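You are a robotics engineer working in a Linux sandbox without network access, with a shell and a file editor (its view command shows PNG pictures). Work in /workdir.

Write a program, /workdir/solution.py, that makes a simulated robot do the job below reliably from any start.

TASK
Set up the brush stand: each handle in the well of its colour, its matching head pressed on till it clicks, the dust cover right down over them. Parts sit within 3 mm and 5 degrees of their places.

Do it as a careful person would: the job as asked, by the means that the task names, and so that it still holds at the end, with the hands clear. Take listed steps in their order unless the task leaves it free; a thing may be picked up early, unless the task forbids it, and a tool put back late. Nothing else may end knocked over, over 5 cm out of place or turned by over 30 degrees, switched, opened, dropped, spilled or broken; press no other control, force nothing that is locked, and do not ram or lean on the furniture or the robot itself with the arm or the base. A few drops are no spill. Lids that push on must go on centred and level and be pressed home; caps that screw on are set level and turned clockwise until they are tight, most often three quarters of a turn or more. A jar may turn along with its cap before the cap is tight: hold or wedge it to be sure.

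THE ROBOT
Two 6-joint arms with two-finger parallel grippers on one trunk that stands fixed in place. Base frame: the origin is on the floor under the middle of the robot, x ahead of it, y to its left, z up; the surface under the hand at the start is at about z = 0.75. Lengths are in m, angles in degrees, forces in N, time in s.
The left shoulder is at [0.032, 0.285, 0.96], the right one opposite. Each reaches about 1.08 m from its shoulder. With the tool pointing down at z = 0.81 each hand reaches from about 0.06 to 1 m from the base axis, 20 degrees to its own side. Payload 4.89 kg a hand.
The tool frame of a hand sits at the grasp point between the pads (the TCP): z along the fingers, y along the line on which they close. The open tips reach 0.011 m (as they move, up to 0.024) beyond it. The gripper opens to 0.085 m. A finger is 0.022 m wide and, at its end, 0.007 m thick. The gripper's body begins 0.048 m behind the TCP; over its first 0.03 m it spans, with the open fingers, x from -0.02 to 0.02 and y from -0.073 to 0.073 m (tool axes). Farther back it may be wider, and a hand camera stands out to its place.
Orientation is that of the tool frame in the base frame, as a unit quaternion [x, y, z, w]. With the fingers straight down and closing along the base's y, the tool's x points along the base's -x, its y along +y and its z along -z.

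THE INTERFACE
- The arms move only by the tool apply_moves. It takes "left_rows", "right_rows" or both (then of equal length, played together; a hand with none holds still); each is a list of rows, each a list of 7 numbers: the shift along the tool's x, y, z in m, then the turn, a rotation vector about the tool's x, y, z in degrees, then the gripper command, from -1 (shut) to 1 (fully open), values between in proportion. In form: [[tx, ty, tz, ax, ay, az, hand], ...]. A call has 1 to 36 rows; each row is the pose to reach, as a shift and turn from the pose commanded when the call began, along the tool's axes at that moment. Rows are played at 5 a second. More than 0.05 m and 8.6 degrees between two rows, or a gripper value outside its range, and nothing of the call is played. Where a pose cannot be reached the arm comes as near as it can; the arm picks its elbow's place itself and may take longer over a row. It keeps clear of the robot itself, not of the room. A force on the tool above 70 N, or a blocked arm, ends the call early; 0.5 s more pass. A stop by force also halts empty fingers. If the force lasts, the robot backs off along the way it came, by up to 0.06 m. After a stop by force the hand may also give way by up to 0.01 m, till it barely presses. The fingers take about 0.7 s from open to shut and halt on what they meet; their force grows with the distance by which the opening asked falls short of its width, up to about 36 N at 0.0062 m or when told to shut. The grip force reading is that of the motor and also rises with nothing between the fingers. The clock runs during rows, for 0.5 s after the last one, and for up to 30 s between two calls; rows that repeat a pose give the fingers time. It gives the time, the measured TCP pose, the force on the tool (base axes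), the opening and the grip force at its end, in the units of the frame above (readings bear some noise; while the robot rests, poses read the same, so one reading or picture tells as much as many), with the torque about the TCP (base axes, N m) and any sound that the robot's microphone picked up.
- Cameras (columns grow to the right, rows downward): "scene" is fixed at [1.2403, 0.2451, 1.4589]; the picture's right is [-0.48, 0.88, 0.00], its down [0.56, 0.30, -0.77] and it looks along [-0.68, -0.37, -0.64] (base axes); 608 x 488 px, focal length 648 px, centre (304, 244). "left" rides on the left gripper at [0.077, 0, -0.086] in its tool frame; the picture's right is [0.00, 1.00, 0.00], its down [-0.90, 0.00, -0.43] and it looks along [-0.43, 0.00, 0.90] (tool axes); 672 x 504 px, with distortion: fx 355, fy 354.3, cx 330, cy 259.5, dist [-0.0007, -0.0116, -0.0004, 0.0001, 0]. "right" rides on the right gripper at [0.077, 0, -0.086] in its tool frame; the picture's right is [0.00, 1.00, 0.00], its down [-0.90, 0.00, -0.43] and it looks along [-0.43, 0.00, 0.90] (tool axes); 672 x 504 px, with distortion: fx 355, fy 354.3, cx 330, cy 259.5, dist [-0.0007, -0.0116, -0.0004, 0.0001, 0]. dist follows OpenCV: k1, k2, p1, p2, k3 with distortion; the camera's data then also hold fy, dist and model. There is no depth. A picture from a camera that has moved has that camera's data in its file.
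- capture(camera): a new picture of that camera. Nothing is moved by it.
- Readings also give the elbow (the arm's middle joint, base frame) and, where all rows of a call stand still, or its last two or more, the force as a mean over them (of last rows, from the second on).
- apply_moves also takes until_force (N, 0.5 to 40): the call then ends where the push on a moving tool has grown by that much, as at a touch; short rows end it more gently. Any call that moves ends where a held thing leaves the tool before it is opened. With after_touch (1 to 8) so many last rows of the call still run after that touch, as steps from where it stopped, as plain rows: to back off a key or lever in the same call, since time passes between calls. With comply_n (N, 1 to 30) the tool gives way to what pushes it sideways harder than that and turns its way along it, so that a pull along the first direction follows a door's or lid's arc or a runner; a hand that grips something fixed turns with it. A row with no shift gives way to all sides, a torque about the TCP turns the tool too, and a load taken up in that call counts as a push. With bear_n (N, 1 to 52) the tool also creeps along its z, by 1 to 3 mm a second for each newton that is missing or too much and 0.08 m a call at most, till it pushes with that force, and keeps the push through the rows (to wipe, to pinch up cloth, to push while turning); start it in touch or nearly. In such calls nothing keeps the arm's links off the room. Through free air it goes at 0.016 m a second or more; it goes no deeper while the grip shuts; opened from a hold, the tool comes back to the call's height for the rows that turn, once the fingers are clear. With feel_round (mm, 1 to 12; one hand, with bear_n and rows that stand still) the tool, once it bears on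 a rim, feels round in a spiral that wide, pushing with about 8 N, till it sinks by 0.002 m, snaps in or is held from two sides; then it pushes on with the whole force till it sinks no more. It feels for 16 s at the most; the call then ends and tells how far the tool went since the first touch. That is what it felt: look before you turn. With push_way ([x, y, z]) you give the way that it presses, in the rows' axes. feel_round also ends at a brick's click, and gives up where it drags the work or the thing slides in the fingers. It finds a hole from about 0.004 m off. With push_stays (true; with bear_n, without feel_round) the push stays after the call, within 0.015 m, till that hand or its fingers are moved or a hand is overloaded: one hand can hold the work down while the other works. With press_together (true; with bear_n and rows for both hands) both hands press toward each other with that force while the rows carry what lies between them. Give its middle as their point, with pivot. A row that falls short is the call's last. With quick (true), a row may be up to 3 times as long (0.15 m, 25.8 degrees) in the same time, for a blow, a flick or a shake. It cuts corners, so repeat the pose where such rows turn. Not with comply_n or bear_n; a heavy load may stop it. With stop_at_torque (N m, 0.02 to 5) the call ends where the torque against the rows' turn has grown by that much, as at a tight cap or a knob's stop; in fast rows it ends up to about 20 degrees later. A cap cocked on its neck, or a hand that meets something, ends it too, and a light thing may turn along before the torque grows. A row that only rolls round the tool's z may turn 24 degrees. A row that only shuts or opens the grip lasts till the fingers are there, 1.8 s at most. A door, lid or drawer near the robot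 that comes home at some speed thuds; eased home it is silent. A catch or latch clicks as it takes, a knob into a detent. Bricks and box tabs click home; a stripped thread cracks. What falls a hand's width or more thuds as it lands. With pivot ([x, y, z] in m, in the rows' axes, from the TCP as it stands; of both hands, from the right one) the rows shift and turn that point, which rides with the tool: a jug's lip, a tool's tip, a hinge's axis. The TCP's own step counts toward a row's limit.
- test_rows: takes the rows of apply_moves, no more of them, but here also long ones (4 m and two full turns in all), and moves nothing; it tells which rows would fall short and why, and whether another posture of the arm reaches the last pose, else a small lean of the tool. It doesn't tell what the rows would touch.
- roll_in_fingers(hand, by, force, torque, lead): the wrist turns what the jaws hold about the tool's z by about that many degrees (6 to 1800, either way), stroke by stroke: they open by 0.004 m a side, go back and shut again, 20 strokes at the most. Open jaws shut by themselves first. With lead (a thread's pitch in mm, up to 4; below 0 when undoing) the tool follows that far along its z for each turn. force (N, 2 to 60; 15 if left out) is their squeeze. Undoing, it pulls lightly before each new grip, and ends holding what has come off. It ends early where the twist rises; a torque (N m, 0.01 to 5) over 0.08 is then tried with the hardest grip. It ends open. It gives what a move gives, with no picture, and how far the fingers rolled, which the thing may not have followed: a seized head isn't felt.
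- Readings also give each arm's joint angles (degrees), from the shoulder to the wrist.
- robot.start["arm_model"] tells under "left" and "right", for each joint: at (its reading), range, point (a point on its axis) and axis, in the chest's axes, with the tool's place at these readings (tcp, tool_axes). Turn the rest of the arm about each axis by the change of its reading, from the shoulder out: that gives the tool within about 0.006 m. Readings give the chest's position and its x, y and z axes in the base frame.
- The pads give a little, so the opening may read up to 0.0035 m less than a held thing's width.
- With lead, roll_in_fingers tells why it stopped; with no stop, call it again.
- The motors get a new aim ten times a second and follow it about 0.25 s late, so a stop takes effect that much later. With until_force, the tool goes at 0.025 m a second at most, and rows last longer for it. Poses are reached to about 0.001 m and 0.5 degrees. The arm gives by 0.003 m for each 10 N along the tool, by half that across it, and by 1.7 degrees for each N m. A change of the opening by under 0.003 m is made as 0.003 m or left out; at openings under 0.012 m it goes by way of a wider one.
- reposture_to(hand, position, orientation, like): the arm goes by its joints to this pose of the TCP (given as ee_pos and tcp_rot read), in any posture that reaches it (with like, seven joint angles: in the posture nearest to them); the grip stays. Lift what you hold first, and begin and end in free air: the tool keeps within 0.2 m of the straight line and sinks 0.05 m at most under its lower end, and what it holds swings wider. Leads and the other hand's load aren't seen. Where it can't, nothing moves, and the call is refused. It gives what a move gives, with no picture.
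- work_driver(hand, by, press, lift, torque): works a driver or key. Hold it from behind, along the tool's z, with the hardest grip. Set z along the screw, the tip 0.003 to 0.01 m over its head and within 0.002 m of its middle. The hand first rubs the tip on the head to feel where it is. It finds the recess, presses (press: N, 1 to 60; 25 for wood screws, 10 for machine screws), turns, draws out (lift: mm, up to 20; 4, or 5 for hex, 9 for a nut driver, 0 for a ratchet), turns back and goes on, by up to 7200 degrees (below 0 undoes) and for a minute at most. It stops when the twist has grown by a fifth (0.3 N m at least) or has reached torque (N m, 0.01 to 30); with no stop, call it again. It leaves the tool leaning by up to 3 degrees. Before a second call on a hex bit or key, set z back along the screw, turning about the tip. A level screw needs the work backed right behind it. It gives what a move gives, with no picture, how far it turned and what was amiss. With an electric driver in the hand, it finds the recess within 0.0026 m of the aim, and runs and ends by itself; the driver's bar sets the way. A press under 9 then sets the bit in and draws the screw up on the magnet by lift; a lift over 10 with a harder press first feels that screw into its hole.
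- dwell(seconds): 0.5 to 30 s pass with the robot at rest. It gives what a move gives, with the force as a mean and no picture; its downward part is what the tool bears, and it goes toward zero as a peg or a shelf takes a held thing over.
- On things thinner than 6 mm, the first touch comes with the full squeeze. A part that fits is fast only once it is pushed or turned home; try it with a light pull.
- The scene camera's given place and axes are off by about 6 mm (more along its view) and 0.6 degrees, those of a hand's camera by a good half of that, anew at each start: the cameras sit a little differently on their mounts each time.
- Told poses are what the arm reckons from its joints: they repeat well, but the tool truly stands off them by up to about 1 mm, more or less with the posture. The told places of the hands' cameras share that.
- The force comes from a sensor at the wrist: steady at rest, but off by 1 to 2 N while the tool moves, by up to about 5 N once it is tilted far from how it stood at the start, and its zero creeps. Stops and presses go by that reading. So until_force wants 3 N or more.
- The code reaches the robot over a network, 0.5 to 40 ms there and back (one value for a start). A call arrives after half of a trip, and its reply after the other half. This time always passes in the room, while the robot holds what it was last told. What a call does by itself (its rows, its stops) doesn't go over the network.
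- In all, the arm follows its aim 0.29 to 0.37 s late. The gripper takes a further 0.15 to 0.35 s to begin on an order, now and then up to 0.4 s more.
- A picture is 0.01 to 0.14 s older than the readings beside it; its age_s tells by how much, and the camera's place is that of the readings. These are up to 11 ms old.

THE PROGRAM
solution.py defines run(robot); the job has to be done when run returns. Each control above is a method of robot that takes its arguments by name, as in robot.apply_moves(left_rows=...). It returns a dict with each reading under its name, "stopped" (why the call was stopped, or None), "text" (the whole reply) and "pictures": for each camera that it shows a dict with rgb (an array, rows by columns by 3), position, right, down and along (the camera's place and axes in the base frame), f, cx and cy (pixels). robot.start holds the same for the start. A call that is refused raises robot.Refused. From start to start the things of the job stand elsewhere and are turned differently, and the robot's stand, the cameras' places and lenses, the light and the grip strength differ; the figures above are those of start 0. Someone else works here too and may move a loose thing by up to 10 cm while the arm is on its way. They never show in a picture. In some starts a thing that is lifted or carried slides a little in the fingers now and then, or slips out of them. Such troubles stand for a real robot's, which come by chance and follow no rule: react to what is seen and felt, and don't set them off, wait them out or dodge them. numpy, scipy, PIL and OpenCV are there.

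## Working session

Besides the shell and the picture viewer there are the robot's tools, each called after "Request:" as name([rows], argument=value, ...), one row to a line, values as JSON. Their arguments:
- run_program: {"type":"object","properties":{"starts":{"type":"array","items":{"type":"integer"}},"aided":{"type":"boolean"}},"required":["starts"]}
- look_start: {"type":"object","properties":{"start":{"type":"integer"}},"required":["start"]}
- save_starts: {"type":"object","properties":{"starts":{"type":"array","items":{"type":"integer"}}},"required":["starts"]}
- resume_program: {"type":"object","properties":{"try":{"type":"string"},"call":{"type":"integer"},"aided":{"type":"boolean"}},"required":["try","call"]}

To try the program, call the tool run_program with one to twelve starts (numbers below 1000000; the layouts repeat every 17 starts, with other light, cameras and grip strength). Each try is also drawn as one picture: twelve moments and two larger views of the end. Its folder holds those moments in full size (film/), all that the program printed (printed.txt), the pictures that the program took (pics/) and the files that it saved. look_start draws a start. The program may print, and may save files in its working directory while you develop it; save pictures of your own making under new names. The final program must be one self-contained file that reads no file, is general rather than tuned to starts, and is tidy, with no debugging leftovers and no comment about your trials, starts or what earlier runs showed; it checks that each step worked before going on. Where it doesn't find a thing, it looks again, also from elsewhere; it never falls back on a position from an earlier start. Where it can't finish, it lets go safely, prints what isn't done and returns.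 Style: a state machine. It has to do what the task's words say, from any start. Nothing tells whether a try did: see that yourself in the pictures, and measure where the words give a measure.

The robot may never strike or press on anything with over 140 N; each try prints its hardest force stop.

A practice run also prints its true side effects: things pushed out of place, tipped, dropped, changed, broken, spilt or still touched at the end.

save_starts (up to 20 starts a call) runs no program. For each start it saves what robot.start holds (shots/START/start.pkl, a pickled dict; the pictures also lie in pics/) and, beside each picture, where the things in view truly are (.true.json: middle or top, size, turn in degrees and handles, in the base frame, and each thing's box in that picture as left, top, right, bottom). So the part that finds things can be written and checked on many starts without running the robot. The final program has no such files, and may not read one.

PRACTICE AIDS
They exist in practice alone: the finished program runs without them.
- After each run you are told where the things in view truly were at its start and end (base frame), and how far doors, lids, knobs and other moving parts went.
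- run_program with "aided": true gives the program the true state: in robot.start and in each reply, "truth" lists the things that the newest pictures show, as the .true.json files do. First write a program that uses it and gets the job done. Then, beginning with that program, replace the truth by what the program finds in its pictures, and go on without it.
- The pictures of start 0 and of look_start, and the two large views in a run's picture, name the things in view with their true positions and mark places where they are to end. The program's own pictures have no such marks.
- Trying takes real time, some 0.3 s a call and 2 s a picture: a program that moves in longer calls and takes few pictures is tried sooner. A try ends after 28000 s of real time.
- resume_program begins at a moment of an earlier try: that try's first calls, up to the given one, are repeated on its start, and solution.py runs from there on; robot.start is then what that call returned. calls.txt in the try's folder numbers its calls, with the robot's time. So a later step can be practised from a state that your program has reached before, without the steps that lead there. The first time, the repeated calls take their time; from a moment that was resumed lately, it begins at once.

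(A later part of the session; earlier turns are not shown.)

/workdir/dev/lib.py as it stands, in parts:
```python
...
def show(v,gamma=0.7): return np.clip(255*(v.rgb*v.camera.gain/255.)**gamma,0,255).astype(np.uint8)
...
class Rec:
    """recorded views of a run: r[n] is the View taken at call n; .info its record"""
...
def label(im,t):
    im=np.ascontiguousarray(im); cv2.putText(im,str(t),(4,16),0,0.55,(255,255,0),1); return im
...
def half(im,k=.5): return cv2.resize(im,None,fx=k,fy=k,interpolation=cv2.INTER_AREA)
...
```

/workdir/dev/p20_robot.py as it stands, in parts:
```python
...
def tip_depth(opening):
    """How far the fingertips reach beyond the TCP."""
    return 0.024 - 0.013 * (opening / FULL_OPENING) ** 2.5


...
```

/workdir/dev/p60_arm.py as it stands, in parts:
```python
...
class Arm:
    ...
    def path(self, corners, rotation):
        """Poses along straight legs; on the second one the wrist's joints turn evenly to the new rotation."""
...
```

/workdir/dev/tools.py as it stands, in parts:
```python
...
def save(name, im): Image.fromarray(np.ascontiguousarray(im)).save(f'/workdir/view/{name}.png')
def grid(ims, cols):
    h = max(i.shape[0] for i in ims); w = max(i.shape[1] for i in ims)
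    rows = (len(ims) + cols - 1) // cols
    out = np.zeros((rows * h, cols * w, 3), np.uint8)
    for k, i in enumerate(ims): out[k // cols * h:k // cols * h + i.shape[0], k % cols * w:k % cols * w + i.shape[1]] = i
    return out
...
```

Request:
run_program(starts=[5001,5002,5003,5004,5005,5006,5007,5008,5009,5010,5011,5012], aided=true)

```text
start 5001: the program ran to its end; ended at 535 s after 257 calls; force stops 0; side effects: none; picture: runs/033_start5001/film.png
truly, at the start (base frame, m): brush stand middle [0.892, -0.142, 0.771], turned 98.0 degrees; brush handle middle [0.74, 0.182, 0.801], turned 86.0 degrees; brush handle middle [0.748, 0.307, 0.801], turned 86.0 degrees; brush handle middle [0.737, 0.14, 0.801], turned 86.0 degrees; brush handle middle [0.743, 0.223, 0.801], turned 86.0 degrees; brush handle middle [0.746, 0.265, 0.801], turned 86.0 degrees; dust cover middle [0.833, 0.218, 0.843], turned 86.0 degrees; powder brush head middle [0.769, -0.231, 0.788], turned 101.0 degrees; blusher brush head middle [0.793, -0.354, 0.785], turned 101.0 degrees; contour brush head middle [0.777, -0.272, 0.782], turned 101.0 degrees; blending brush head middle [0.761, -0.189, 0.781], turned 101.0 degrees; shader brush head middle [0.84, -0.337, 0.757], turned 129.0 degrees; brush head board middle [0.777, -0.272, 0.758], turned -79.0 degrees; handle board middle [0.793, 0.22, 0.765], turned -94.0 degrees
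truly, at the end (base frame, m): brush stand middle [0.892, -0.142, 0.771], turned 98.0 degrees; brush handle middle [0.902, -0.217, 0.805], turned 86.0 degrees; brush handle middle [0.897, -0.179, 0.805], turned 77.0 degrees; brush handle middle [0.892, -0.142, 0.805], turned 94.0 degrees; brush handle middle [0.887, -0.104, 0.805], turned 67.0 degrees; brush handle middle [0.882, -0.067, 0.805], turned 67.0 degrees; dust cover middle [0.892, -0.142, 0.847], turned 97.0 degrees; powder brush head middle [0.902, -0.217, 0.87], turned 125.0 degrees; blusher brush head middle [0.897, -0.179, 0.867], turned 109.0 degrees; contour brush head middle [0.892, -0.142, 0.865], turned 79.0 degrees; blending brush head middle [0.887, -0.104, 0.863], turned 159.0 degrees; shader brush head middle [0.882, -0.067, 0.86], turned -42.0 degrees
truly, parts that move: pencil drawer slides from 0 (shut) to 190 (open) mm: 68 at the start, 68 to 68 on the way, 68 at the end; top desk drawer slides from 0 (shut) to 343 (open) mm: 0 at the start, 0 to 0 on the way, 0 at the end
The brush stand is set up.

start 5002: the program ran to its end; ended at 651 s after 326 calls; force stops 0; side effects: none; picture: runs/033_start5002/film.png
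truly, at the start (base frame, m): brush stand middle [0.752, 0.07, 0.771], turned -86.0 degrees; brush handle middle [0.639, 0.321, 0.801], turned 99.0 degrees; brush handle middle [0.618, 0.445, 0.801], turned 99.0 degrees; brush handle middle [0.645, 0.279, 0.801], turned 99.0 degrees; brush handle middle [0.632, 0.362, 0.801], turned 99.0 degrees; brush handle middle [0.625, 0.403, 0.801], turned 99.0 degrees; dust cover middle [0.721, 0.376, 0.843], turned 99.0 degrees; powder brush head middle [0.635, -0.161, 0.788], turned 102.0 degrees; blusher brush head middle [0.661, -0.285, 0.785], turned 102.0 degrees; contour brush head middle [0.644, -0.202, 0.782], turned 102.0 degrees; blending brush head middle [0.664, -0.047, 0.757], turned 117.0 degrees; shader brush head middle [0.652, -0.244, 0.778], turned 102.0 degrees; handle board middle [0.681, 0.37, 0.765], turned -81.0 degrees; brush head board middle [0.644, -0.202, 0.758], turned -78.0 degrees; brush pot middle [0.865, -0.075, 0.798], turned -90.0 degrees; curtain middle [0.856, -0.34, 1.209], its own corners [[0.898, -0.206, 0.77], [0.939, -0.506, 0.767], [0.94, -0.56, 1.9], [0.909, -0.15, 1.9]], 5% lying open
truly, at the end (base frame, m): brush stand middle [0.752, 0.07, 0.771], turned -86.0 degrees; brush handle middle [0.747, 0.146, 0.805], turned 83.0 degrees; brush handle middle [0.75, 0.108, 0.805], turned 66.0 degrees; brush handle middle [0.753, 0.07, 0.805], turned 83.0 degrees; brush handle middle [0.755, 0.033, 0.805], turned 171.0 degrees; brush handle middle [0.757, -0.005, 0.805], turned 77.0 degrees; dust cover middle [0.753, 0.071, 0.847], turned 94.0 degrees; powder brush head middle [0.745, 0.146, 0.87], turned 90.0 degrees; blusher brush head middle [0.75, 0.108, 0.868], turned 100.0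 degrees; contour brush head middle [0.753, 0.07, 0.864], turned 82.0 degrees; blending brush head middle [0.755, 0.033, 0.864], turned -168.0 degrees; shader brush head middle [0.757, -0.005, 0.861], turned 100.0 degrees; handle board middle [0.681, 0.37, 0.765], turned -81.0 degrees; eyebrow pencil cap middle [0.705, -0.473, 0.755], turned 54.0 degrees; eyeliner brush middle [0.704, -0.567, 0.753], turned -37.0 degrees; pencil drawer middle [0.6, -0.459, 0.691], slid to 0.068 (shut 0.0, open 0.19)
truly, parts that move: pencil drawer slides from 0 (shut) to 190 (open) mm: 68 at the start, 68 to 68 on the way, 68 at the end; spray bottle trigger turns from 0 (shut) to 20 (open) degrees: -0 at the start, -0 to -0 on the way, -0 at the end; top desk drawer slides from 0 (shut) to 343 (open) mm: 0 at the start, 0 to 0 on the way, 0 at the end
The brush stand is set up.

start 5003: the program ran to its end; ended at 521 s after 256 calls; force stops 0; side effects: none; picture: runs/033_start5003/film.png
truly, at the start (base frame, m): brush stand middle [0.801, -0.123, 0.771], turned -84.0 degrees; brush handle middle [0.719, 0.111, 0.801], turned 87.0 degrees; brush handle middle [0.727, 0.236, 0.801], turned 87.0 degrees; brush handle middle [0.717, 0.069, 0.801], turned 87.0 degrees; brush handle middle [0.722, 0.153, 0.801], turned 87.0 degrees; brush handle middle [0.724, 0.194, 0.801], turned 87.0 degrees; dust cover middle [0.812, 0.147, 0.843], turned 87.0 degrees; powder brush head middle [0.727, -0.348, 0.788], turned 85.0 degrees; blusher brush head middle [0.715, -0.474, 0.785], turned 85.0 degrees; contour brush head middle [0.723, -0.39, 0.782], turned 85.0 degrees; blending brush head middle [0.731, -0.307, 0.781], turned 85.0 degrees; shader brush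 head middle [0.719, -0.432, 0.778], turned 85.0 degrees; handle board middle [0.772, 0.15, 0.765], turned -93.0 degrees; brush head board middle [0.723, -0.39, 0.758], turned -95.0 degrees; sponge middle [0.95, 0.38, 0.766]; microfibre cloth middle [1.017, 0.193, 0.753], its own corners [[0.901, 0.301, 0.753], [0.907, 0.084, 0.754], [1.127, 0.089, 0.753], [1.121, 0.306, 0.754]], 100% lying open
truly, at the end (base frame, m): brush stand middle [0.801, -0.123, 0.771], turned -84.0 degrees; brush handle middle [0.793, -0.047, 0.805], turned 84.0 degrees; brush handle middle [0.797, -0.084, 0.805], turned 95.0 degrees; brush handle middle [0.801, -0.122, 0.805], turned 94.0 degrees; brush handle middle [0.804, -0.16, 0.805], turned 89.0 degrees; brush handle middle [0.809, -0.198, 0.805], turned 93.0 degrees; dust cover middle [0.8, -0.123, 0.847], turned 95.0 degrees; powder brush head middle [0.793, -0.047, 0.87], turned 68.0 degrees; blusher brush head middle [0.797, -0.084, 0.868], turned 105.0 degrees; contour brush head middle [0.801, -0.122, 0.865], turned 85.0 degrees; blending brush head middle [0.804, -0.16, 0.863], turned 162.0 degrees; shader brush head middle [0.809, -0.198, 0.861], turned 104.0 degrees; brush head board middle [0.723, -0.39, 0.758], turned -95.0 degrees
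truly, parts that move: top desk drawer slides from 0 (shut) to 343 (open) mm: 0 at the start, 0 to 0 on the way, 0 at the end; pencil drawer slides from 0 (shut) to 190 (open) mm: 68 at the start, 68 to 68 on the way, 68 at the end
The brush stand is set up.

start 5004: the program ran to its end; ended at 580 s after 275 calls; force stops 0; side effects: none; picture: runs/033_start5004/film.png
truly, at the start (base frame, m): brush stand middle [0.89, 0.022, 0.771], turned -88.0 degrees; brush handle middle [0.79, 0.222, 0.801], turned 91.0 degrees; brush handle middle [0.789, 0.348, 0.801], turned 91.0 degrees; brush handle middle [0.791, 0.18, 0.801], turned 91.0 degrees; brush handle middle [0.79, 0.264, 0.801], turned 91.0 degrees; brush handle middle [0.789, 0.306, 0.801], turned 91.0 degrees; dust cover middle [0.88, 0.265, 0.843], turned 91.0 degrees; powder brush head middle [0.796, -0.188, 0.788], turned 91.0 degrees; blusher brush head middle [0.798, -0.314, 0.785], turned 91.0 degrees; contour brush head middle [0.796, -0.23, 0.782], turned 91.0 degrees; blending brush head middle [0.749, -0.147, 0.757], turned -173.0 degrees; shader brush head middle [0.779, -0.267, 0.765], turned -87.0 degrees; handle board middle [0.84, 0.264, 0.765], turned -89.0 degrees; brush head board middle [0.796, -0.23, 0.758], turned -89.0 degrees
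truly, at the end (base frame, m): brush stand middle [0.89, 0.022, 0.771], turned -88.0 degrees; brush handle middle [0.887, 0.098, 0.805], turned 114.0 degrees; brush handle middle [0.889, 0.06, 0.805], turned 91.0 degrees; brush handle middle [0.89, 0.022, 0.805], turned 82.0 degrees; brush handle middle [0.891, -0.016, 0.805], turned 80.0 degrees; brush handle middle [0.893, -0.054, 0.805], turned 57.0 degrees; dust cover middle [0.891, 0.021, 0.847], turned 92.0 degrees; powder brush head middle [0.887, 0.098, 0.87], turned 99.0 degrees; blusher brush head middle [0.889, 0.06, 0.867], turned 102.0 degrees; contour brush head middle [0.89, 0.022, 0.865], turned 88.0 degrees; blending brush head middle [0.891, -0.016, 0.863], turned 151.0 degrees; shader brush head middle [0.893, -0.054, 0.861], turned 171.0 degrees
truly, parts that move: pencil drawer slides from 0 (shut) to 190 (open) mm: 68 at the start, 68 to 68 on the way, 68 at the end; top desk drawer slides from 0 (shut) to 343 (open) mm: 0 at the start, 0 to 0 on the way, 0 at the end
The brush stand is set up.

start 5005: the program ran to its end; ended at 677 s after 325 calls; force stops 0; side effects: none; picture: runs/033_start5005/film.png
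truly, at the start (base frame, m): brush stand middle [0.827, -0.209, 0.771], turned -91.0 degrees; brush handle middle [0.705, 0.058, 0.801], turned 91.0 degrees; brush handle middle [0.702, 0.184, 0.801], turned 91.0 degrees; brush handle middle [0.706, 0.016, 0.801], turned 91.0 degrees; brush handle middle [0.704, 0.1, 0.801], turned 91.0 degrees; brush handle middle [0.703, 0.142, 0.801], turned 91.0 degrees; dust cover middle [0.794, 0.102, 0.843], turned 91.0 degrees; powder brush head middle [0.743, -0.323, 0.788], turned 90.0 degrees; blusher brush head middle [0.782, -0.455, 0.766], turned -48.0 degrees; contour brush head middle [0.743, -0.365, 0.782], turned 90.0 degrees; blending brush head middle [0.743, -0.281, 0.781], turned 90.0 degrees; shader brush head middle [0.706, -0.392, 0.757], turned -150.0 degrees; brush head board middle [0.743, -0.365, 0.758], turned -90.0 degrees; handle board middle [0.754, 0.101, 0.765], turned -89.0 degrees; eyebrow pencil cap middle [0.805, -0.673, 0.755], turned 54.0 degrees; pencil drawer middle [0.7, -0.659, 0.691], slid to 0.068 (shut 0.0, open 0.19)
truly, at the end (base frame, m): brush stand middle [0.827, -0.209, 0.771], turned -91.0 degrees; brush handle middle [0.829, -0.133, 0.805], turned 82.0 degrees; brush handle middle [0.828, -0.171, 0.805], turned 91.0 degrees; brush handle middle [0.828, -0.209, 0.805], turned 81.0 degrees; brush handle middle [0.826, -0.247, 0.805], turned 89.0 degrees; brush handle middle [0.826, -0.285, 0.805], turned 90.0 degrees; dust cover middle [0.827, -0.209, 0.847], turned 89.0 degrees; powder brush head middle [0.829, -0.133, 0.87], turned 90.0 degrees; blusher brush head middle [0.828, -0.171, 0.867], turned -105.0 degrees; contour brush head middle [0.828, -0.209, 0.864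], turned 72.0 degrees; blending brush head middle [0.826, -0.247, 0.864], turned 149.0 degrees; shader brush head middle [0.826, -0.285, 0.861], turned -139.0 degrees; brush head board middle [0.738, -0.347, 0.758], turned -88.0 degrees
truly, parts that move: pencil drawer slides from 0 (shut) to 190 (open) mm: 68 at the start, 68 to 68 on the way, 68 at the end; spray bottle trigger turns from 0 (shut) to 20 (open) degrees: -0 at the start, -0 to -0 on the way, -0 at the end; top desk drawer slides from 0 (shut) to 343 (open) mm: 0 at the start, 0 to 0 on the way, 0 at the end
The brush stand is set up.

start 5006: the program ran to its end; ended at 566 s after 277 calls; force stops 0; side effects: none; picture: runs/033_start5006/film.png
truly, at the start (base frame, m): brush stand middle [0.76, -0.023, 0.771], turned -85.0 degrees; brush handle middle [0.671, 0.202, 0.801], turned 98.0 degrees; brush handle middle [0.653, 0.327, 0.801], turned 98.0 degrees; brush handle middle [0.677, 0.161, 0.801], turned 98.0 degrees; brush handle middle [0.665, 0.244, 0.801], turned 98.0 degrees; brush handle middle [0.659, 0.285, 0.801], turned 98.0 degrees; dust cover middle [0.754, 0.257, 0.843], turned 98.0 degrees; powder brush head middle [0.666, -0.242, 0.788], turned 91.0 degrees; blusher brush head middle [0.713, -0.368, 0.767], turned 11.0 degrees; contour brush head middle [0.667, -0.284, 0.782], turned 91.0 degrees; blending brush head middle [0.665, -0.2, 0.781], turned 91.0 degrees; shader brush head middle [0.668, -0.326, 0.778], turned 91.0 degrees; brush head board middle [0.667, -0.284, 0.758], turned -89.0 degrees; handle board middle [0.715, 0.251, 0.765], turned -82.0 degrees; eyebrow pencil cap middle [0.755, -0.573, 0.755], turned 54.0 degrees; brush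 pot middle [0.915, -0.175, 0.798], turned -90.0 degrees
truly, at the end (base frame, m): brush stand middle [0.76, -0.023, 0.771], turned -85.0 degrees; brush handle middle [0.753, 0.053, 0.805], turned 84.0 degrees; brush handle middle [0.757, 0.015, 0.805], turned 106.0 degrees; brush handle middle [0.761, -0.023, 0.805], turned 86.0 degrees; brush handle middle [0.764, -0.06, 0.805], turned 94.0 degrees; brush handle middle [0.767, -0.098, 0.805], turned 94.0 degrees; dust cover middle [0.76, -0.023, 0.847], turned 95.0 degrees; powder brush head middle [0.754, 0.053, 0.87], turned 83.0 degrees; blusher brush head middle [0.757, 0.015, 0.867], turned -174.0 degrees; contour brush head middle [0.761, -0.023, 0.864], turned 81.0 degrees; blending brush head middle [0.764, -0.06, 0.863], turned 159.0 degrees; shader brush head middle [0.767, -0.098, 0.86], turned 99.0 degrees; brush head board middle [0.667, -0.284, 0.758], turned -89.0 degrees; eyebrow pencil cap middle [0.755, -0.573, 0.755], turned 54.0 degrees; pencil drawer middle [0.65, -0.559, 0.691], slid to 0.068 (shut 0.0, open 0.19); handle board middle [0.715, 0.251, 0.765], turned -82.0 degrees
truly, parts that move: pencil drawer slides from 0 (shut) to 190 (open) mm: 68 at the start, 68 to 68 on the way, 68 at the end; spray bottle trigger turns from 0 (shut) to 20 (open) degrees: -0 at the start, -0 to -0 on the way, -0 at the end; top desk drawer slides from 0 (shut) to 343 (open) mm: 0 at the start, 0 to 0 on the way, 0 at the end
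The brush stand is set up.

start 5007: the program ran to its end; ended at 533 s after 253 calls; force stops 0; side effects: none; picture: runs/033_start5007/film.png
truly, at the start (base frame, m): brush stand middle [0.867, -0.075, 0.771], turned 86.0 degrees; brush handle middle [0.785, 0.138, 0.801], turned 101.0 degrees; brush handle middle [0.761, 0.261, 0.801], turned 101.0 degrees; brush handle middle [0.793, 0.097, 0.801], turned 101.0 degrees; brush handle middle [0.777, 0.179, 0.801], turned 101.0 degrees; brush handle middle [0.769, 0.22, 0.801], turned 101.0 degrees; dust cover middle [0.865, 0.196, 0.843], turned 101.0 degrees; powder brush head middle [0.808, -0.276, 0.788], turned 83.0 degrees; blusher brush head middle [0.698, -0.446, 0.76], turned 21.0 degrees; contour brush head middle [0.803, -0.318, 0.782], turned 83.0 degrees; blending brush head middle [0.813, -0.235, 0.781], turned 83.0 degrees; shader brush head middle [0.798, -0.36, 0.778], turned 83.0 degrees; brush head board middle [0.803, -0.318, 0.758], turned -97.0 degrees; handle board middle [0.826, 0.188, 0.765], turned -79.0 degrees
truly, at the end (base frame, m): brush stand middle [0.867, -0.075, 0.771], turned 86.0 degrees; brush handle middle [0.862, -0.15, 0.805], turned 72.0 degrees; brush handle middle [0.864, -0.112, 0.805], turned 92.0 degrees; brush handle middle [0.867, -0.075, 0.805], turned 74.0 degrees; brush handle middle [0.87, -0.037, 0.805], turned 66.0 degrees; brush handle middle [0.872, 0.001, 0.805], turned 61.0 degrees; dust cover middle [0.866, -0.075, 0.847], turned 86.0 degrees; powder brush head middle [0.862, -0.151, 0.87], turned 91.0 degrees; blusher brush head middle [0.864, -0.112, 0.868], turned -165.0 degrees; contour brush head middle [0.867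, -0.075, 0.865], turned 55.0 degrees; blending brush head middle [0.87, -0.037, 0.864], turned 85.0 degrees; shader brush head middle [0.872, 0.001, 0.861], turned 71.0 degrees
truly, parts that move: spray bottle trigger turns from 0 (shut) to 20 (open) degrees: -0 at the start, -0 to -0 on the way, -0 at the end; top desk drawer slides from 0 (shut) to 343 (open) mm: 0 at the start, 0 to 0 on the way, 0 at the end; pencil drawer slides from 0 (shut) to 190 (open) mm: 68 at the start, 68 to 68 on the way, 68 at the end
The brush stand is set up.

start 5008: the program ran to its end; ended at 498 s after 248 calls; force stops 0; side effects: none; picture: runs/033_start5008/film.png
truly, at the start (base frame, m): brush stand middle [0.732, -0.059, 0.771], turned -43.0 degrees; brush handle middle [0.679, 0.157, 0.801], turned 95.0 degrees; brush handle middle [0.669, 0.283, 0.801], turned 95.0 degrees; brush handle middle [0.683, 0.115, 0.801], turned 95.0 degrees; brush handle middle [0.676, 0.199, 0.801], turned 95.0 degrees; brush handle middle [0.672, 0.241, 0.801], turned 95.0 degrees; dust cover middle [0.766, 0.206, 0.843], turned 95.0 degrees; powder brush head middle [0.705, -0.295, 0.788], turned 78.0 degrees; blusher brush head middle [0.679, -0.418, 0.785], turned 78.0 degrees; contour brush head middle [0.696, -0.336, 0.782], turned 78.0 degrees; blending brush head middle [0.714, -0.253, 0.781], turned 78.0 degrees; shader brush head middle [0.688, -0.377, 0.778], turned 78.0 degrees; handle board middle [0.726, 0.203, 0.765], turned -85.0 degrees; brush head board middle [0.696, -0.336, 0.758], turned -102.0 degrees
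truly, at the end (base frame, m): brush stand middle [0.732, -0.059, 0.771], turned -43.0 degrees; brush handle middle [0.677, -0.007, 0.805], turned 132.0 degrees; brush handle middle [0.704, -0.033, 0.805], turned 145.0 degrees; brush handle middle [0.732, -0.06, 0.805], turned 132.0 degrees; brush handle middle [0.76, -0.085, 0.805], turned 141.0 degrees; brush handle middle [0.787, -0.112, 0.805], turned 133.0 degrees; dust cover middle [0.731, -0.06, 0.847], turned 137.0 degrees; powder brush head middle [0.678, -0.007, 0.87], turned 110.0 degrees; blusher brush head middle [0.704, -0.033, 0.868], turned 155.0 degrees; contour brush head middle [0.732, -0.06, 0.864], turned 118.0 degrees; blending brush head middle [0.759, -0.085, 0.864], turned 146.0 degrees; shader brush head middle [0.787, -0.112, 0.861], turned 136.0 degrees; brush head board middle [0.696, -0.336, 0.758], turned -102.0 degrees; pencil drawer middle [0.65, -0.609, 0.691], slid to 0.068 (shut 0.0, open 0.19); eyebrow pencil cap middle [0.755, -0.623, 0.755], turned 54.0 degrees
truly, parts that move: pencil drawer slides from 0 (shut) to 190 (open) mm: 68 at the start, 68 to 68 on the way, 68 at the end; spray bottle trigger turns from 0 (shut) to 20 (open) degrees: -0 at the start, -0 to -0 on the way, -0 at the end; top desk drawer slides from 0 (shut) to 343 (open) mm: 0 at the start, 0 to 0 on the way, 0 at the end
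The brush stand is set up.

start 5009: the program ran to its end; ended at 582 s after 276 calls; force stops 0; side effects: none; picture: runs/033_start5009/film.png
truly, at the start (base frame, m): brush stand middle [0.865, -0.017, 0.771], turned 107.0 degrees; brush handle middle [0.742, 0.23, 0.801], turned 89.0 degrees; brush handle middle [0.743, 0.356, 0.801], turned 89.0 degrees; brush handle middle [0.741, 0.188, 0.801], turned 89.0 degrees; brush handle middle [0.742, 0.272, 0.801], turned 89.0 degrees; brush handle middle [0.743, 0.314, 0.801], turned 89.0 degrees; dust cover middle [0.832, 0.271, 0.843], turned 89.0 degrees; powder brush head middle [0.734, -0.277, 0.762], turned -94.0 degrees; blusher brush head middle [0.747, -0.422, 0.76], turned 29.0 degrees; contour brush head middle [0.808, -0.3, 0.782], turned 105.0 degrees; blending brush head middle [0.826, -0.201, 0.757], turned 20.0 degrees; shader brush head middle [0.775, -0.366, 0.757], turned 81.0 degrees; brush head board middle [0.808, -0.3, 0.758], turned -75.0 degrees; handle board middle [0.792, 0.271, 0.765], turned -91.0 degrees
truly, at the end (base frame, m): brush stand middle [0.865, -0.017, 0.771], turned 107.0 degrees; brush handle middle [0.887, -0.09, 0.805], turned 96.0 degrees; brush handle middle [0.876, -0.054, 0.805], turned 55.0 degrees; brush handle middle [0.865, -0.018, 0.805], turned 96.0 degrees; brush handle middle [0.854, 0.019, 0.805], turned 87.0 degrees; brush handle middle [0.844, 0.056, 0.805], turned 87.0 degrees; dust cover middle [0.864, -0.018, 0.847], turned 106.0 degrees; powder brush head middle [0.887, -0.09, 0.87], turned -132.0 degrees; blusher brush head middle [0.876, -0.054, 0.868], turned -59.0 degrees; contour brush head middle [0.865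, -0.018, 0.865], turned 122.0 degrees; blending brush head middle [0.854, 0.019, 0.863], turned -172.0 degrees; shader brush head middle [0.844, 0.056, 0.86], turned -3.0 degrees
truly, parts that move: spray bottle trigger turns from 0 (shut) to 20 (open) degrees: -0 at the start, -0 to -0 on the way, -0 at the end; top desk drawer slides from 0 (shut) to 343 (open) mm: 0 at the start, 0 to 0 on the way, 0 at the end; pencil drawer slides from 0 (shut) to 190 (open) mm: 68 at the start, 68 to 68 on the way, 68 at the end
The brush stand is set up.

start 5010: the program ran to its end; ended at 530 s after 254 calls; force stops 0; side effects: none; picture: runs/033_start5010/film.png
truly, at the start (base frame, m): brush stand middle [0.89, -0.021, 0.771], turned -91.0 degrees; brush handle middle [0.843, 0.227, 0.801], turned 86.0 degrees; brush handle middle [0.852, 0.353, 0.801], turned 86.0 degrees; brush handle middle [0.84, 0.186, 0.801], turned 86.0 degrees; brush handle middle [0.846, 0.269, 0.801], turned 86.0 degrees; brush handle middle [0.849, 0.311, 0.801], turned 86.0 degrees; dust cover middle [0.936, 0.263, 0.843], turned 86.0 degrees; powder brush head middle [0.859, -0.224, 0.788], turned 98.0 degrees; blusher brush head middle [0.827, -0.342, 0.766], turned -143.0 degrees; contour brush head middle [0.865, -0.266, 0.782], turned 98.0 degrees; blending brush head middle [0.853, -0.183, 0.781], turned 98.0 degrees; shader brush head middle [0.871, -0.308, 0.778], turned 98.0 degrees; brush head board middle [0.865, -0.266, 0.758], turned -82.0 degrees
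truly, at the end (base frame, m): brush stand middle [0.89, -0.021, 0.771], turned -91.0 degrees; brush handle middle [0.892, 0.055, 0.805], turned 57.0 degrees; brush handle middle [0.891, 0.017, 0.805], turned 85.0 degrees; brush handle middle [0.89, -0.021, 0.805], turned 62.0 degrees; brush handle middle [0.889, -0.059, 0.805], turned 84.0 degrees; brush handle middle [0.888, -0.097, 0.805], turned 88.0 degrees; dust cover middle [0.89, -0.021, 0.847], turned 89.0 degrees; powder brush head middle [0.892, 0.055, 0.87], turned 84.0 degrees; blusher brush head middle [0.891, 0.017, 0.867], turned -161.0 degrees; contour brush head middle [0.89, -0.021, 0.865], turned 76.0 degrees; blending brush head middle [0.889, -0.059, 0.864], turned 108.0 degrees; shader brush head middle [0.888, -0.097, 0.861], turned 49.0 degrees
truly, parts that move: top desk drawer slides from 0 (shut) to 343 (open) mm: 0 at the start, 0 to 0 on the way, 0 at the end; pencil drawer slides from 0 (shut) to 190 (open) mm: 68 at the start, 68 to 68 on the way, 68 at the end
The brush stand is set up.

start 5011: the program ran to its end; ended at 546 s after 261 calls; force stops 0; side effects: none; picture: runs/033_start5011/film.png
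truly, at the start (base frame, m): brush stand middle [0.783, -0.062, 0.771], turned -93.0 degrees; brush handle middle [0.691, 0.168, 0.801], turned 83.0 degrees; brush handle middle [0.705, 0.293, 0.801], turned 83.0 degrees; brush handle middle [0.686, 0.126, 0.801], turned 83.0 degrees; brush handle middle [0.696, 0.209, 0.801], turned 83.0 degrees; brush handle middle [0.7, 0.251, 0.801], turned 83.0 degrees; dust cover middle [0.785, 0.199, 0.843], turned 83.0 degrees; powder brush head middle [0.668, -0.289, 0.788], turned 83.0 degrees; blusher brush head middle [0.653, -0.414, 0.785], turned 83.0 degrees; contour brush head middle [0.663, -0.331, 0.782], turned 83.0 degrees; blending brush head middle [0.722, -0.2, 0.757], turned 19.0 degrees; shader brush head middle [0.729, -0.335, 0.757], turned 149.0 degrees; brush head board middle [0.663, -0.331, 0.758], turned -97.0 degrees; handle board middle [0.745, 0.204, 0.765], turned -97.0 degrees
truly, at the end (base frame, m): brush stand middle [0.783, -0.062, 0.771], turned -93.0 degrees; brush handle middle [0.787, 0.014, 0.805], turned 83.0 degrees; brush handle middle [0.785, -0.025, 0.805], turned 85.0 degrees; brush handle middle [0.782, -0.063, 0.805], turned 82.0 degrees; brush handle middle [0.78, -0.101, 0.805], turned 94.0 degrees; brush handle middle [0.779, -0.138, 0.805], turned 92.0 degrees; dust cover middle [0.782, -0.062, 0.847], turned 87.0 degrees; powder brush head middle [0.787, 0.014, 0.87], turned 73.0 degrees; blusher brush head middle [0.785, -0.024, 0.867], turned 105.0 degrees; contour brush head middle [0.782, -0.063, 0.865], turned 73.0 degrees; blending brush head middle [0.781, -0.101, 0.864], turned 150.0 degrees; shader brush head middle [0.779, -0.138, 0.86], turned 168.0 degrees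; brush head board middle [0.663, -0.331, 0.758], turned -97.0 degrees; pencil drawer middle [0.65, -0.609, 0.691], slid to 0.068 (shut 0.0, open 0.19); eyebrow pencil cap middle [0.755, -0.623, 0.755], turned 54.0 degrees
truly, parts that move: pencil drawer slides from 0 (shut) to 190 (open) mm: 68 at the start, 68 to 68 on the way, 68 at the end
The brush stand is set up.

start 5012: the program ran to its end; ended at 544 s after 261 calls; force stops 0; side effects: none; picture: runs/033_start5012/film.png
truly, at the start (base frame, m): brush stand middle [0.832, -0.09, 0.771], turned -25.0 degrees; brush handle middle [0.789, 0.135, 0.801], turned 94.0 degrees; brush handle middle [0.779, 0.26, 0.801], turned 94.0 degrees; brush handle middle [0.792, 0.093, 0.801], turned 94.0 degrees; brush handle middle [0.786, 0.176, 0.801], turned 94.0 degrees; brush handle middle [0.782, 0.218, 0.801], turned 94.0 degrees; dust cover middle [0.875, 0.183, 0.843], turned 94.0 degrees; powder brush head middle [0.807, -0.274, 0.788], turned 74.0 degrees; blusher brush head middle [0.823, -0.464, 0.76], turned 137.0 degrees; contour brush head middle [0.795, -0.315, 0.782], turned 74.0 degrees; blending brush head middle [0.818, -0.234, 0.781], turned 74.0 degrees; shader brush head middle [0.782, -0.391, 0.765], turned -160.0 degrees; brush head board middle [0.795, -0.315, 0.758], turned -106.0 degrees
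truly, at the end (base frame, m): brush stand middle [0.832, -0.09, 0.771], turned -25.0 degrees; brush handle middle [0.764, -0.058, 0.805], turned 149.0 degrees; brush handle middle [0.798, -0.074, 0.805], turned 148.0 degrees; brush handle middle [0.832, -0.091, 0.805], turned 148.0 degrees; brush handle middle [0.867, -0.106, 0.805], turned 157.0 degrees; brush handle middle [0.901, -0.123, 0.805], turned 61.0 degrees; dust cover middle [0.832, -0.091, 0.847], turned 155.0 degrees; powder brush head middle [0.764, -0.057, 0.87], turned 123.0 degrees; blusher brush head middle [0.798, -0.074, 0.867], turned -3.0 degrees; contour brush head middle [0.832, -0.091, 0.865], turned 138.0 degrees; blending brush head middle [0.867, -0.106, 0.863], turned 158.0 degrees; shader brush head middle [0.901, -0.123, 0.861], turned -32.0 degrees
truly, parts that move: top desk drawer slides from 0 (shut) to 343 (open) mm: 0 at the start, 0 to 0 on the way, 0 at the end; pencil drawer slides from 0 (shut) to 190 (open) mm: 68 at the start, 68 to 68 on the way, 68 at the end
The brush stand is set up.
```

```bash
cd /workdir/dev; python3 brief.py 033 12 | cut -c1-165
```

```text
== 033_start5001 end calls 257 pics 86 t=535 real 698 cpu 27

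== 033_start5002 end calls 326 pics 114 t=651 real 848 cpu 38
[89] t=160 carry yellow handle r
  [90] TRUE in hand: tool [90.9 12.9 56. ] world [-44.8   0.3 -97.8] tilt 90 (thought 0)
  [90] !! Trouble: the yellow handle slipped out of the fingers
[90] t=163 recover yellow handle r
  [91] TRUE MOVED handle#yellow: by [-110.  -43.   -1.] to [0.541, 0.046, 0.756] yaw -159.0->22.0 tilt 90->90 tcp [0.69, 0.086, 0.882]
[296] t=591 put_in dust cover l
  [304] touch 4.0: stop off seat [-0.2  0.  23.5] F [ 0.4 -0.7 -3.3] w 23.6
  [305] touch 14.0: stop off seat [-0.7 -0.2 23.4] F [ 0.3 -1.5  0. ] w 23.6
  [309] touch 4.0: stop off seat [-0.2  0.2 19. ] F [ 0.8  0.  -2.7] w 23.6
  [310] touch 14.0: stop off seat [-0.8 -0.2 18.3] F [ 0.5 -0.8  0.5] w 23.6
  [314] touch 4.0: stop off seat [-0.3  0.1 14.2] F [ 1.1 -0.4 -3.3] w 23.6
  [315] touch 14.0: stop off seat [-0.6 -0.1 14.1] F [ 1.  -1.1 -0.1] w 23.6
... 1 more
== 033_start5003 end calls 256 pics 86 t=522 real 671 cpu 27
[217] t=431 put_in pink head r
  [224] touch 6.0: stop off seat [ 1.5 -0.3  6.7] F [-1.3 -2.   1.5] w 16.0
  [226] TRUE MOVED powder brush head: by [-4.  0. -2.] to [0.793, -0.047, 0.87] yaw 68.0->68.0 tilt 2->1 tcp [0.78, -0.043, 0.861]
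== 033_start5004 end calls 275 pics 90 t=580 real 755 cpu 36
[218] t=444 lay_down yellow head r
  [220] touch 4.0: stop off seat [-75.5 -36.5 -80.7] F [0.8 0.4 1.4] w 47.2
== 033_start5005 end calls 325 pics 111 t=677 real 859 cpu 50
[0] t=0 overview  r
  stand change [ 2.4 -2.1 -8.2] 0.27 err [-1.7 -1.5  3.2] 0.4
  saw dust cover err [ 14.3  21.8 -24.4] tilt 0/0 yaw 92.6/91.0
[205] t=413 lay_down teal head r
  [206] TRUE in hand: tool [ 4.  -0.2 17.9] world [ -0.1  -3.2 -18.1] tilt 122 (thought 82)
  [206] TRUE MOVED shader brush head: by [-4.  0.  0.] to [0.702, -0.392, 0.757] yaw -150.0->-167.0 tilt 95->95 tcp [0.737, -0.115, 0.814]
  [206] TRUE MOVED brush head board: by [-5. 18.  0.] to [0.738, -0.347, 0.758] yaw -90.0->-88.0 tilt 0->0 tcp [0.737, -0.115, 0.814]
  [207] touch 4.0: stop off seat [-89.9  53.  -54.3] F [-0.5  0.3  0.1] w 13.7
  [207] TRUE in hand: tool [ 3.3  0.2 17.9] world [  0.3  -3.9 -17.8] tilt 120 (thought 82)
  [209] TRUE MOVED blusher brush head: by [ -8.  18. -13.] to [0.73, -0.131, 0.76] yaw -146.0->178.0 tilt 120->82 tcp [0.738, -0.115, 0.804]
[249] t=512 lay_down blue head r
  [251] touch 4.0: stop off seat [-88.9 137.  -81.9] F [ 0.7 -0.4 -0.1] w 41.2
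... 3 more
== 033_start5006 end calls 277 pics 96 t=566 real 728 cpu 29

== 033_start5007 end calls 253 pics 83 t=533 real 690 cpu 28
[196] t=392 carry teal head r
  [197] TRUE in hand: tool [-2.1 -0.1  0.9] world [ 1.9 -0.2  1.2] tilt 6 (thought 5)
== 033_start5008 end calls 248 pics 83 t=498 real 635 cpu 27
[0] t=0 overview  r
  saw dust cover err [ 16.4  11.  -21.6] tilt 0/0 yaw 95.1/95.0
== 033_start5009 end calls 276 pics 92 t=582 real 779 cpu 38
[220] t=449 lay_down yellow head r
  [222] touch 4.0: stop off seat [-76.8 -41.4 -81.7] F [-1.  -0.2 -0.2] w 46.7
[263] t=542 carry dust cover l
  [264] TRUE in hand: tool [ 3.6 -0.6  4.2] world [-0.4 -0.7 -5.5] tilt 1 (thought 0) yaw 0.3
== 033_start5010 end calls 254 pics 84 t=530 real 662 cpu 27

== 033_start5011 end calls 261 pics 87 t=546 real 710 cpu 33
[161] t=313 put_in purple head r
  [168] touch 6.0: stop off seat [ 1.  -0.1  6.4] F [-0.3  3.5  3.4] w 16.1
[222] t=456 put_in blue head r
  [229] touch 6.0: stop off seat [-1.   0.7  6.5] F [-0.6  4.   3.3] w 13.7
== 033_start5012 end calls 261 pics 88 t=544 real 722 cpu 29
[246] t=504 put_in dust cover r
  [254] touch 4.0: stop off seat [ 0.   0.1 -0.1] F [-0.9  1.  -2.5] w 23.9
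```

```bash
cd /workdir/dev; grep -n -A22 "locate teal head" ../runs/033_start5005/log.txt | cut -c1-175 | head -30; cat > /tmp/t.py <<'E'
import sys; sys.path.insert(0,'/workdir/dev')
from lib import *
r=Rec('033_start5005'); ns=[n for n in r.info if 194<=n<=213]; print(ns)
save('a',grid([label(half(show(r[n]),.62),n) for n in ns][:6],3))
c=r.calls[206]; o=r.calls[204]['o'] if 204 in r.calls else None
print([k for k in r.calls if 198<k<209])
P=np.array(o['right_ee_pos']); R=Rot.from_quat(o['right_tcp_rot']).as_matrix()
for row in c['kw']['right_rows'][::2]: print((P+R@row[:3])*1000, (R@Rot.from_rotvec(row[3:6],degrees=True).as_matrix())[:,2])
E
python3 /tmp/t.py
```

```text
87:[193] t=389 locate teal head r
88-    saw teal head err [-0.2  0.5  0.2] tilt 104/104 az 29
89-[199] t=401 take teal head r
90-    saw teal head err [-0.1  0.5  0.2] tilt 104/104 az 29
91-    [204] TRUE in hand: tool [ 0.1 -0.2  0.2] world [-0.  -0.2 -0.2] tilt 104 (thought 104)
92-[205] t=413 lay_down teal head r
93-    [206] TRUE in hand: tool [ 4.  -0.2 17.9] world [ -0.1  -3.2 -18.1] tilt 122 (thought 82)
94-    [206] TRUE MOVED shader brush head: by [-4.  0.  0.] to [0.702, -0.392, 0.757] yaw -150.0->-167.0 tilt 95->95 tcp [0.737, -0.115, 0.814]
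95-    [206] TRUE MOVED brush head board: by [-5. 18.  0.] to [0.738, -0.347, 0.758] yaw -90.0->-88.0 tilt 0->0 tcp [0.737, -0.115, 0.814]
96-    [207] touch 4.0: stop off seat [-89.9  53.  -54.3] F [-0.5  0.3  0.1] w 13.7
97-    [207] TRUE in hand: tool [ 3.3  0.2 17.9] world [  0.3  -3.9 -17.8] tilt 120 (thought 82)
98-    [209] TRUE MOVED blusher brush head: by [ -8.  18. -13.] to [0.73, -0.131, 0.76] yaw -146.0->178.0 tilt 120->82 tcp [0.738, -0.115, 0.804]
99:[210] t=427 locate teal head r
100-    saw teal head err [-0.4 -0.3  0.9] tilt 84/82 az -88
101:[217] t=442 locate teal head r
102-    saw teal head err [-0.4 -0.2  0.8] tilt 82/82 az -89
103-[223] t=454 take teal head r
104-    saw teal head err [-0.3 -0.3  0.6] tilt 83/82 az -89
105-    [228] TRUE in hand: tool [0.1 0.1 0.7] world [ 0.1  0.3 -0.6] tilt 82 (thought 83)
106-[229] t=465 carry teal head r
107-[231] t=473 put_in teal head r
108-    [233] touch 6.0: free off seat [-0.5 -0.1 12.8] F [-0.1  1.1  0.1] w 14.0
109-    [234] touch 6.0: stop off seat [-0.3 -0.2  6.7] F [0.2 2.1 1.9] w 14.0
110-    [235] stopped in row 22 (right hand): the force on the tool changed by as mu ['heard: snap']
111-    [235] touch 22.0: stop off seat [0.1 0.3 0.2] F [-1.2  1.9  3.7] w 14.0
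112-[237] t=491 locate blue head r
113-    saw blue head err [-0.3  0.  -0.4] tilt 95/95 az -82
114-[243] t=501 take blue head r
115-    saw blue head err [-0.3  0.1 -0.5] tilt 95/95 az -82
116-    [248] TRUE in hand: tool [-0.3  0.1 -0.5] world [0.3 0.1 0.5] tilt 95 (thought 95)
[195, 197, 199, 201, 204, 213]
[200, 202, 203, 205, 206, 207, 208]Traceback (most recent call last):
  File "/tmp/t.py", line 7, in <module>
    P=np.array(o['right_ee_pos']); R=Rot.from_quat(o['right_tcp_rot']).as_matrix()
               ~^^^^^^^^^^^^^^^^
TypeError: 'NoneType' object is not subscriptable
```

View /workdir/view/a.png

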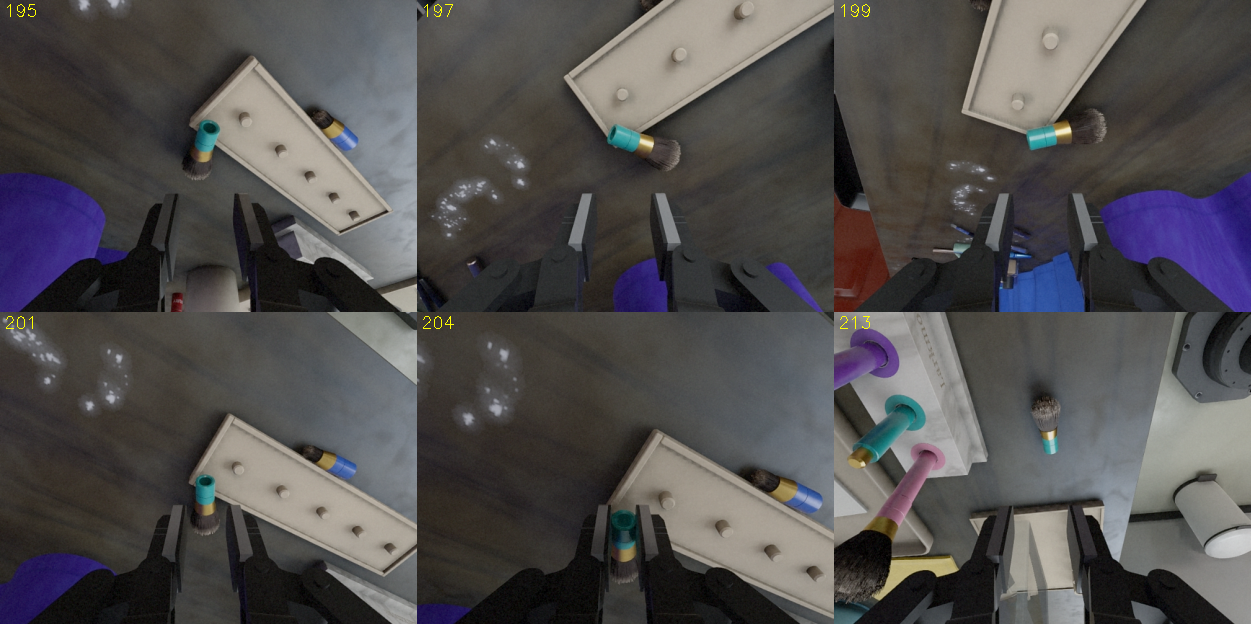

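```bash
cd /workdir/dev; cat > t_swing.py <<'E'
from lib import *
import re
tot=Counter()
for d in sorted(glob.glob('/workdir/runs/01[4-8]_*')+glob.glob('/workdir/runs/02[02-7]_*')+glob.glob('/workdir/runs/03[3-9]_*')):
    try: r=Rec(d.split('/')[-1]); L=open(d+'/log.txt').read().splitlines()
    except Exception: continue
    loads=[(n,i) for n,i in r.info.items() if i['load'] and i['part'][0]=='head' and i['state']=='take']
    for n,i in loads:
        b,a,s,w=i['load']; up=(i['rotation']@a)[2]>.9; tot[i['part'][1],up]+=1
    ctx='';seen=set()
    for l in L:
        if l.startswith('['): ctx=l; continue
        m=re.search(r'\[(\d+)\] TRUE in hand: tool \[(.*?)\].*tilt (\d+) \(thought (\d+)\)',l)
        if m and 'head' in ctx and ('carry' in ctx or 'lay_down' in ctx):
            n=int(m[1]); e=np.array(m[2].split(),float)
            if 4<np.linalg.norm(e) and n in r.calls and r.calls[n]['o'][('right' if ctx[-1]=='r' else 'left')+'_gripper_width']>.012 and abs(e[1])<3:
                k,i=max([x for x in loads if x[0]<n],key=lambda x:x[0])
                if k in seen: continue
                seen.add(k); b,a,s,w=i['load']; tip=tip_depth(w); 
                print(d[-14:],ctx,e,m[3],m[4],'| base',b*1000,'axis',a,'w',round(w*1000,1),'upright',(i['rotation']@a)[2].round(2),'w now',round(r.calls[n]['o'][('right' if ctx[-1]=='r' else 'left')+'_gripper_width']*1000,1))
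print(sorted(tot.items()))
E
python3 t_swing.py | cut -c1-210
```

```text
s/016_start307 [211] t=411 carry yellow head r [14.3  0.5 10.6] 179 0 | base [ 5.6   0.   26.02] axis [-0.83 -0.   -0.56] w 14.0 upright -0.04 w now 14.0
s/016_start307 [239] t=470 carry yellow head r [15.1  0.5 10.5] 178 0 | base [ 5.61  0.   26.11] axis [-0.87  0.   -0.49] w 14.0 upright -0.06 w now 14.0
s/016_start307 [268] t=532 carry yellow head r [15.   0.6 10.3] 179 0 | base [ 6.46  0.   25.26] axis [-0.85  0.   -0.53] w 14.0 upright -0.03 w now 14.0
s/016_start307 [298] t=595 carry yellow head r [14.3  1.2 11.6] 178 0 | base [ 5.4   0.   26.57] axis [-0.81 -0.   -0.58] w 14.4 upright -0.04 w now 14.0
/017_start1010 [280] t=572 lay_down teal head r [ 3.9  0.7 14.4] 124 82 | base [ 4.62 -0.   16.71] axis [-0.97 -0.    0.25] w 14.0 upright -0.23 w now 13.2
/018_start1014 [215] t=405 carry pink head r [18.2  1.4 13.4] 15 0 | base [ 7.21  0.   23.41] axis [-0.91 -0.   -0.41] w 14.1 upright 0.1 w now 26.0
/018_start1023 [281] t=551 carry pink head r [15.5  1.  10.9] 26 0 | base [ 9.72  0.   28.55] axis [-0.82 -0.   -0.57] w 16.0 upright 1.0 w now 27.5
/027_start1043 [481] t=861 carry pink head l [18.6 -0.8 15.5] 25 0 | base [10.16 -0.   28.59] axis [-0.82 -0.   -0.58] w 16.0 upright 1.0 w now 28.8
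/027_start1043 [651] t=1218 carry pink head r [-7.8 -0.8 19.5] 56 10 | base [ 6.65  0.   25.44] axis [-0.85  0.   -0.53] w 14.8 upright 0.16 w now 13.6
/027_start1046 [435] t=843 carry pink head r [17.9 -2.2 12.4] 20 0 | base [ 9.33 -0.   28.29] axis [-0.82  0.   -0.58] w 15.5 upright 1.0 w now 28.4
/033_start5005 [205] t=413 lay_down teal head r [ 4.  -0.2 17.9] 122 82 | base [ 3.83  0.   17.48] axis [-0.97 -0.    0.26] w 14.0 upright -0.25 w now 14.0
[(('blue', np.False_), 61), (('blue', np.True_), 30), (('pink', np.False_), 33), (('pink', np.True_), 53), (('purple', np.False_), 15), (('purple', np.True_), 61), (('teal', np.False_), 46), (('teal', np.True_)
```

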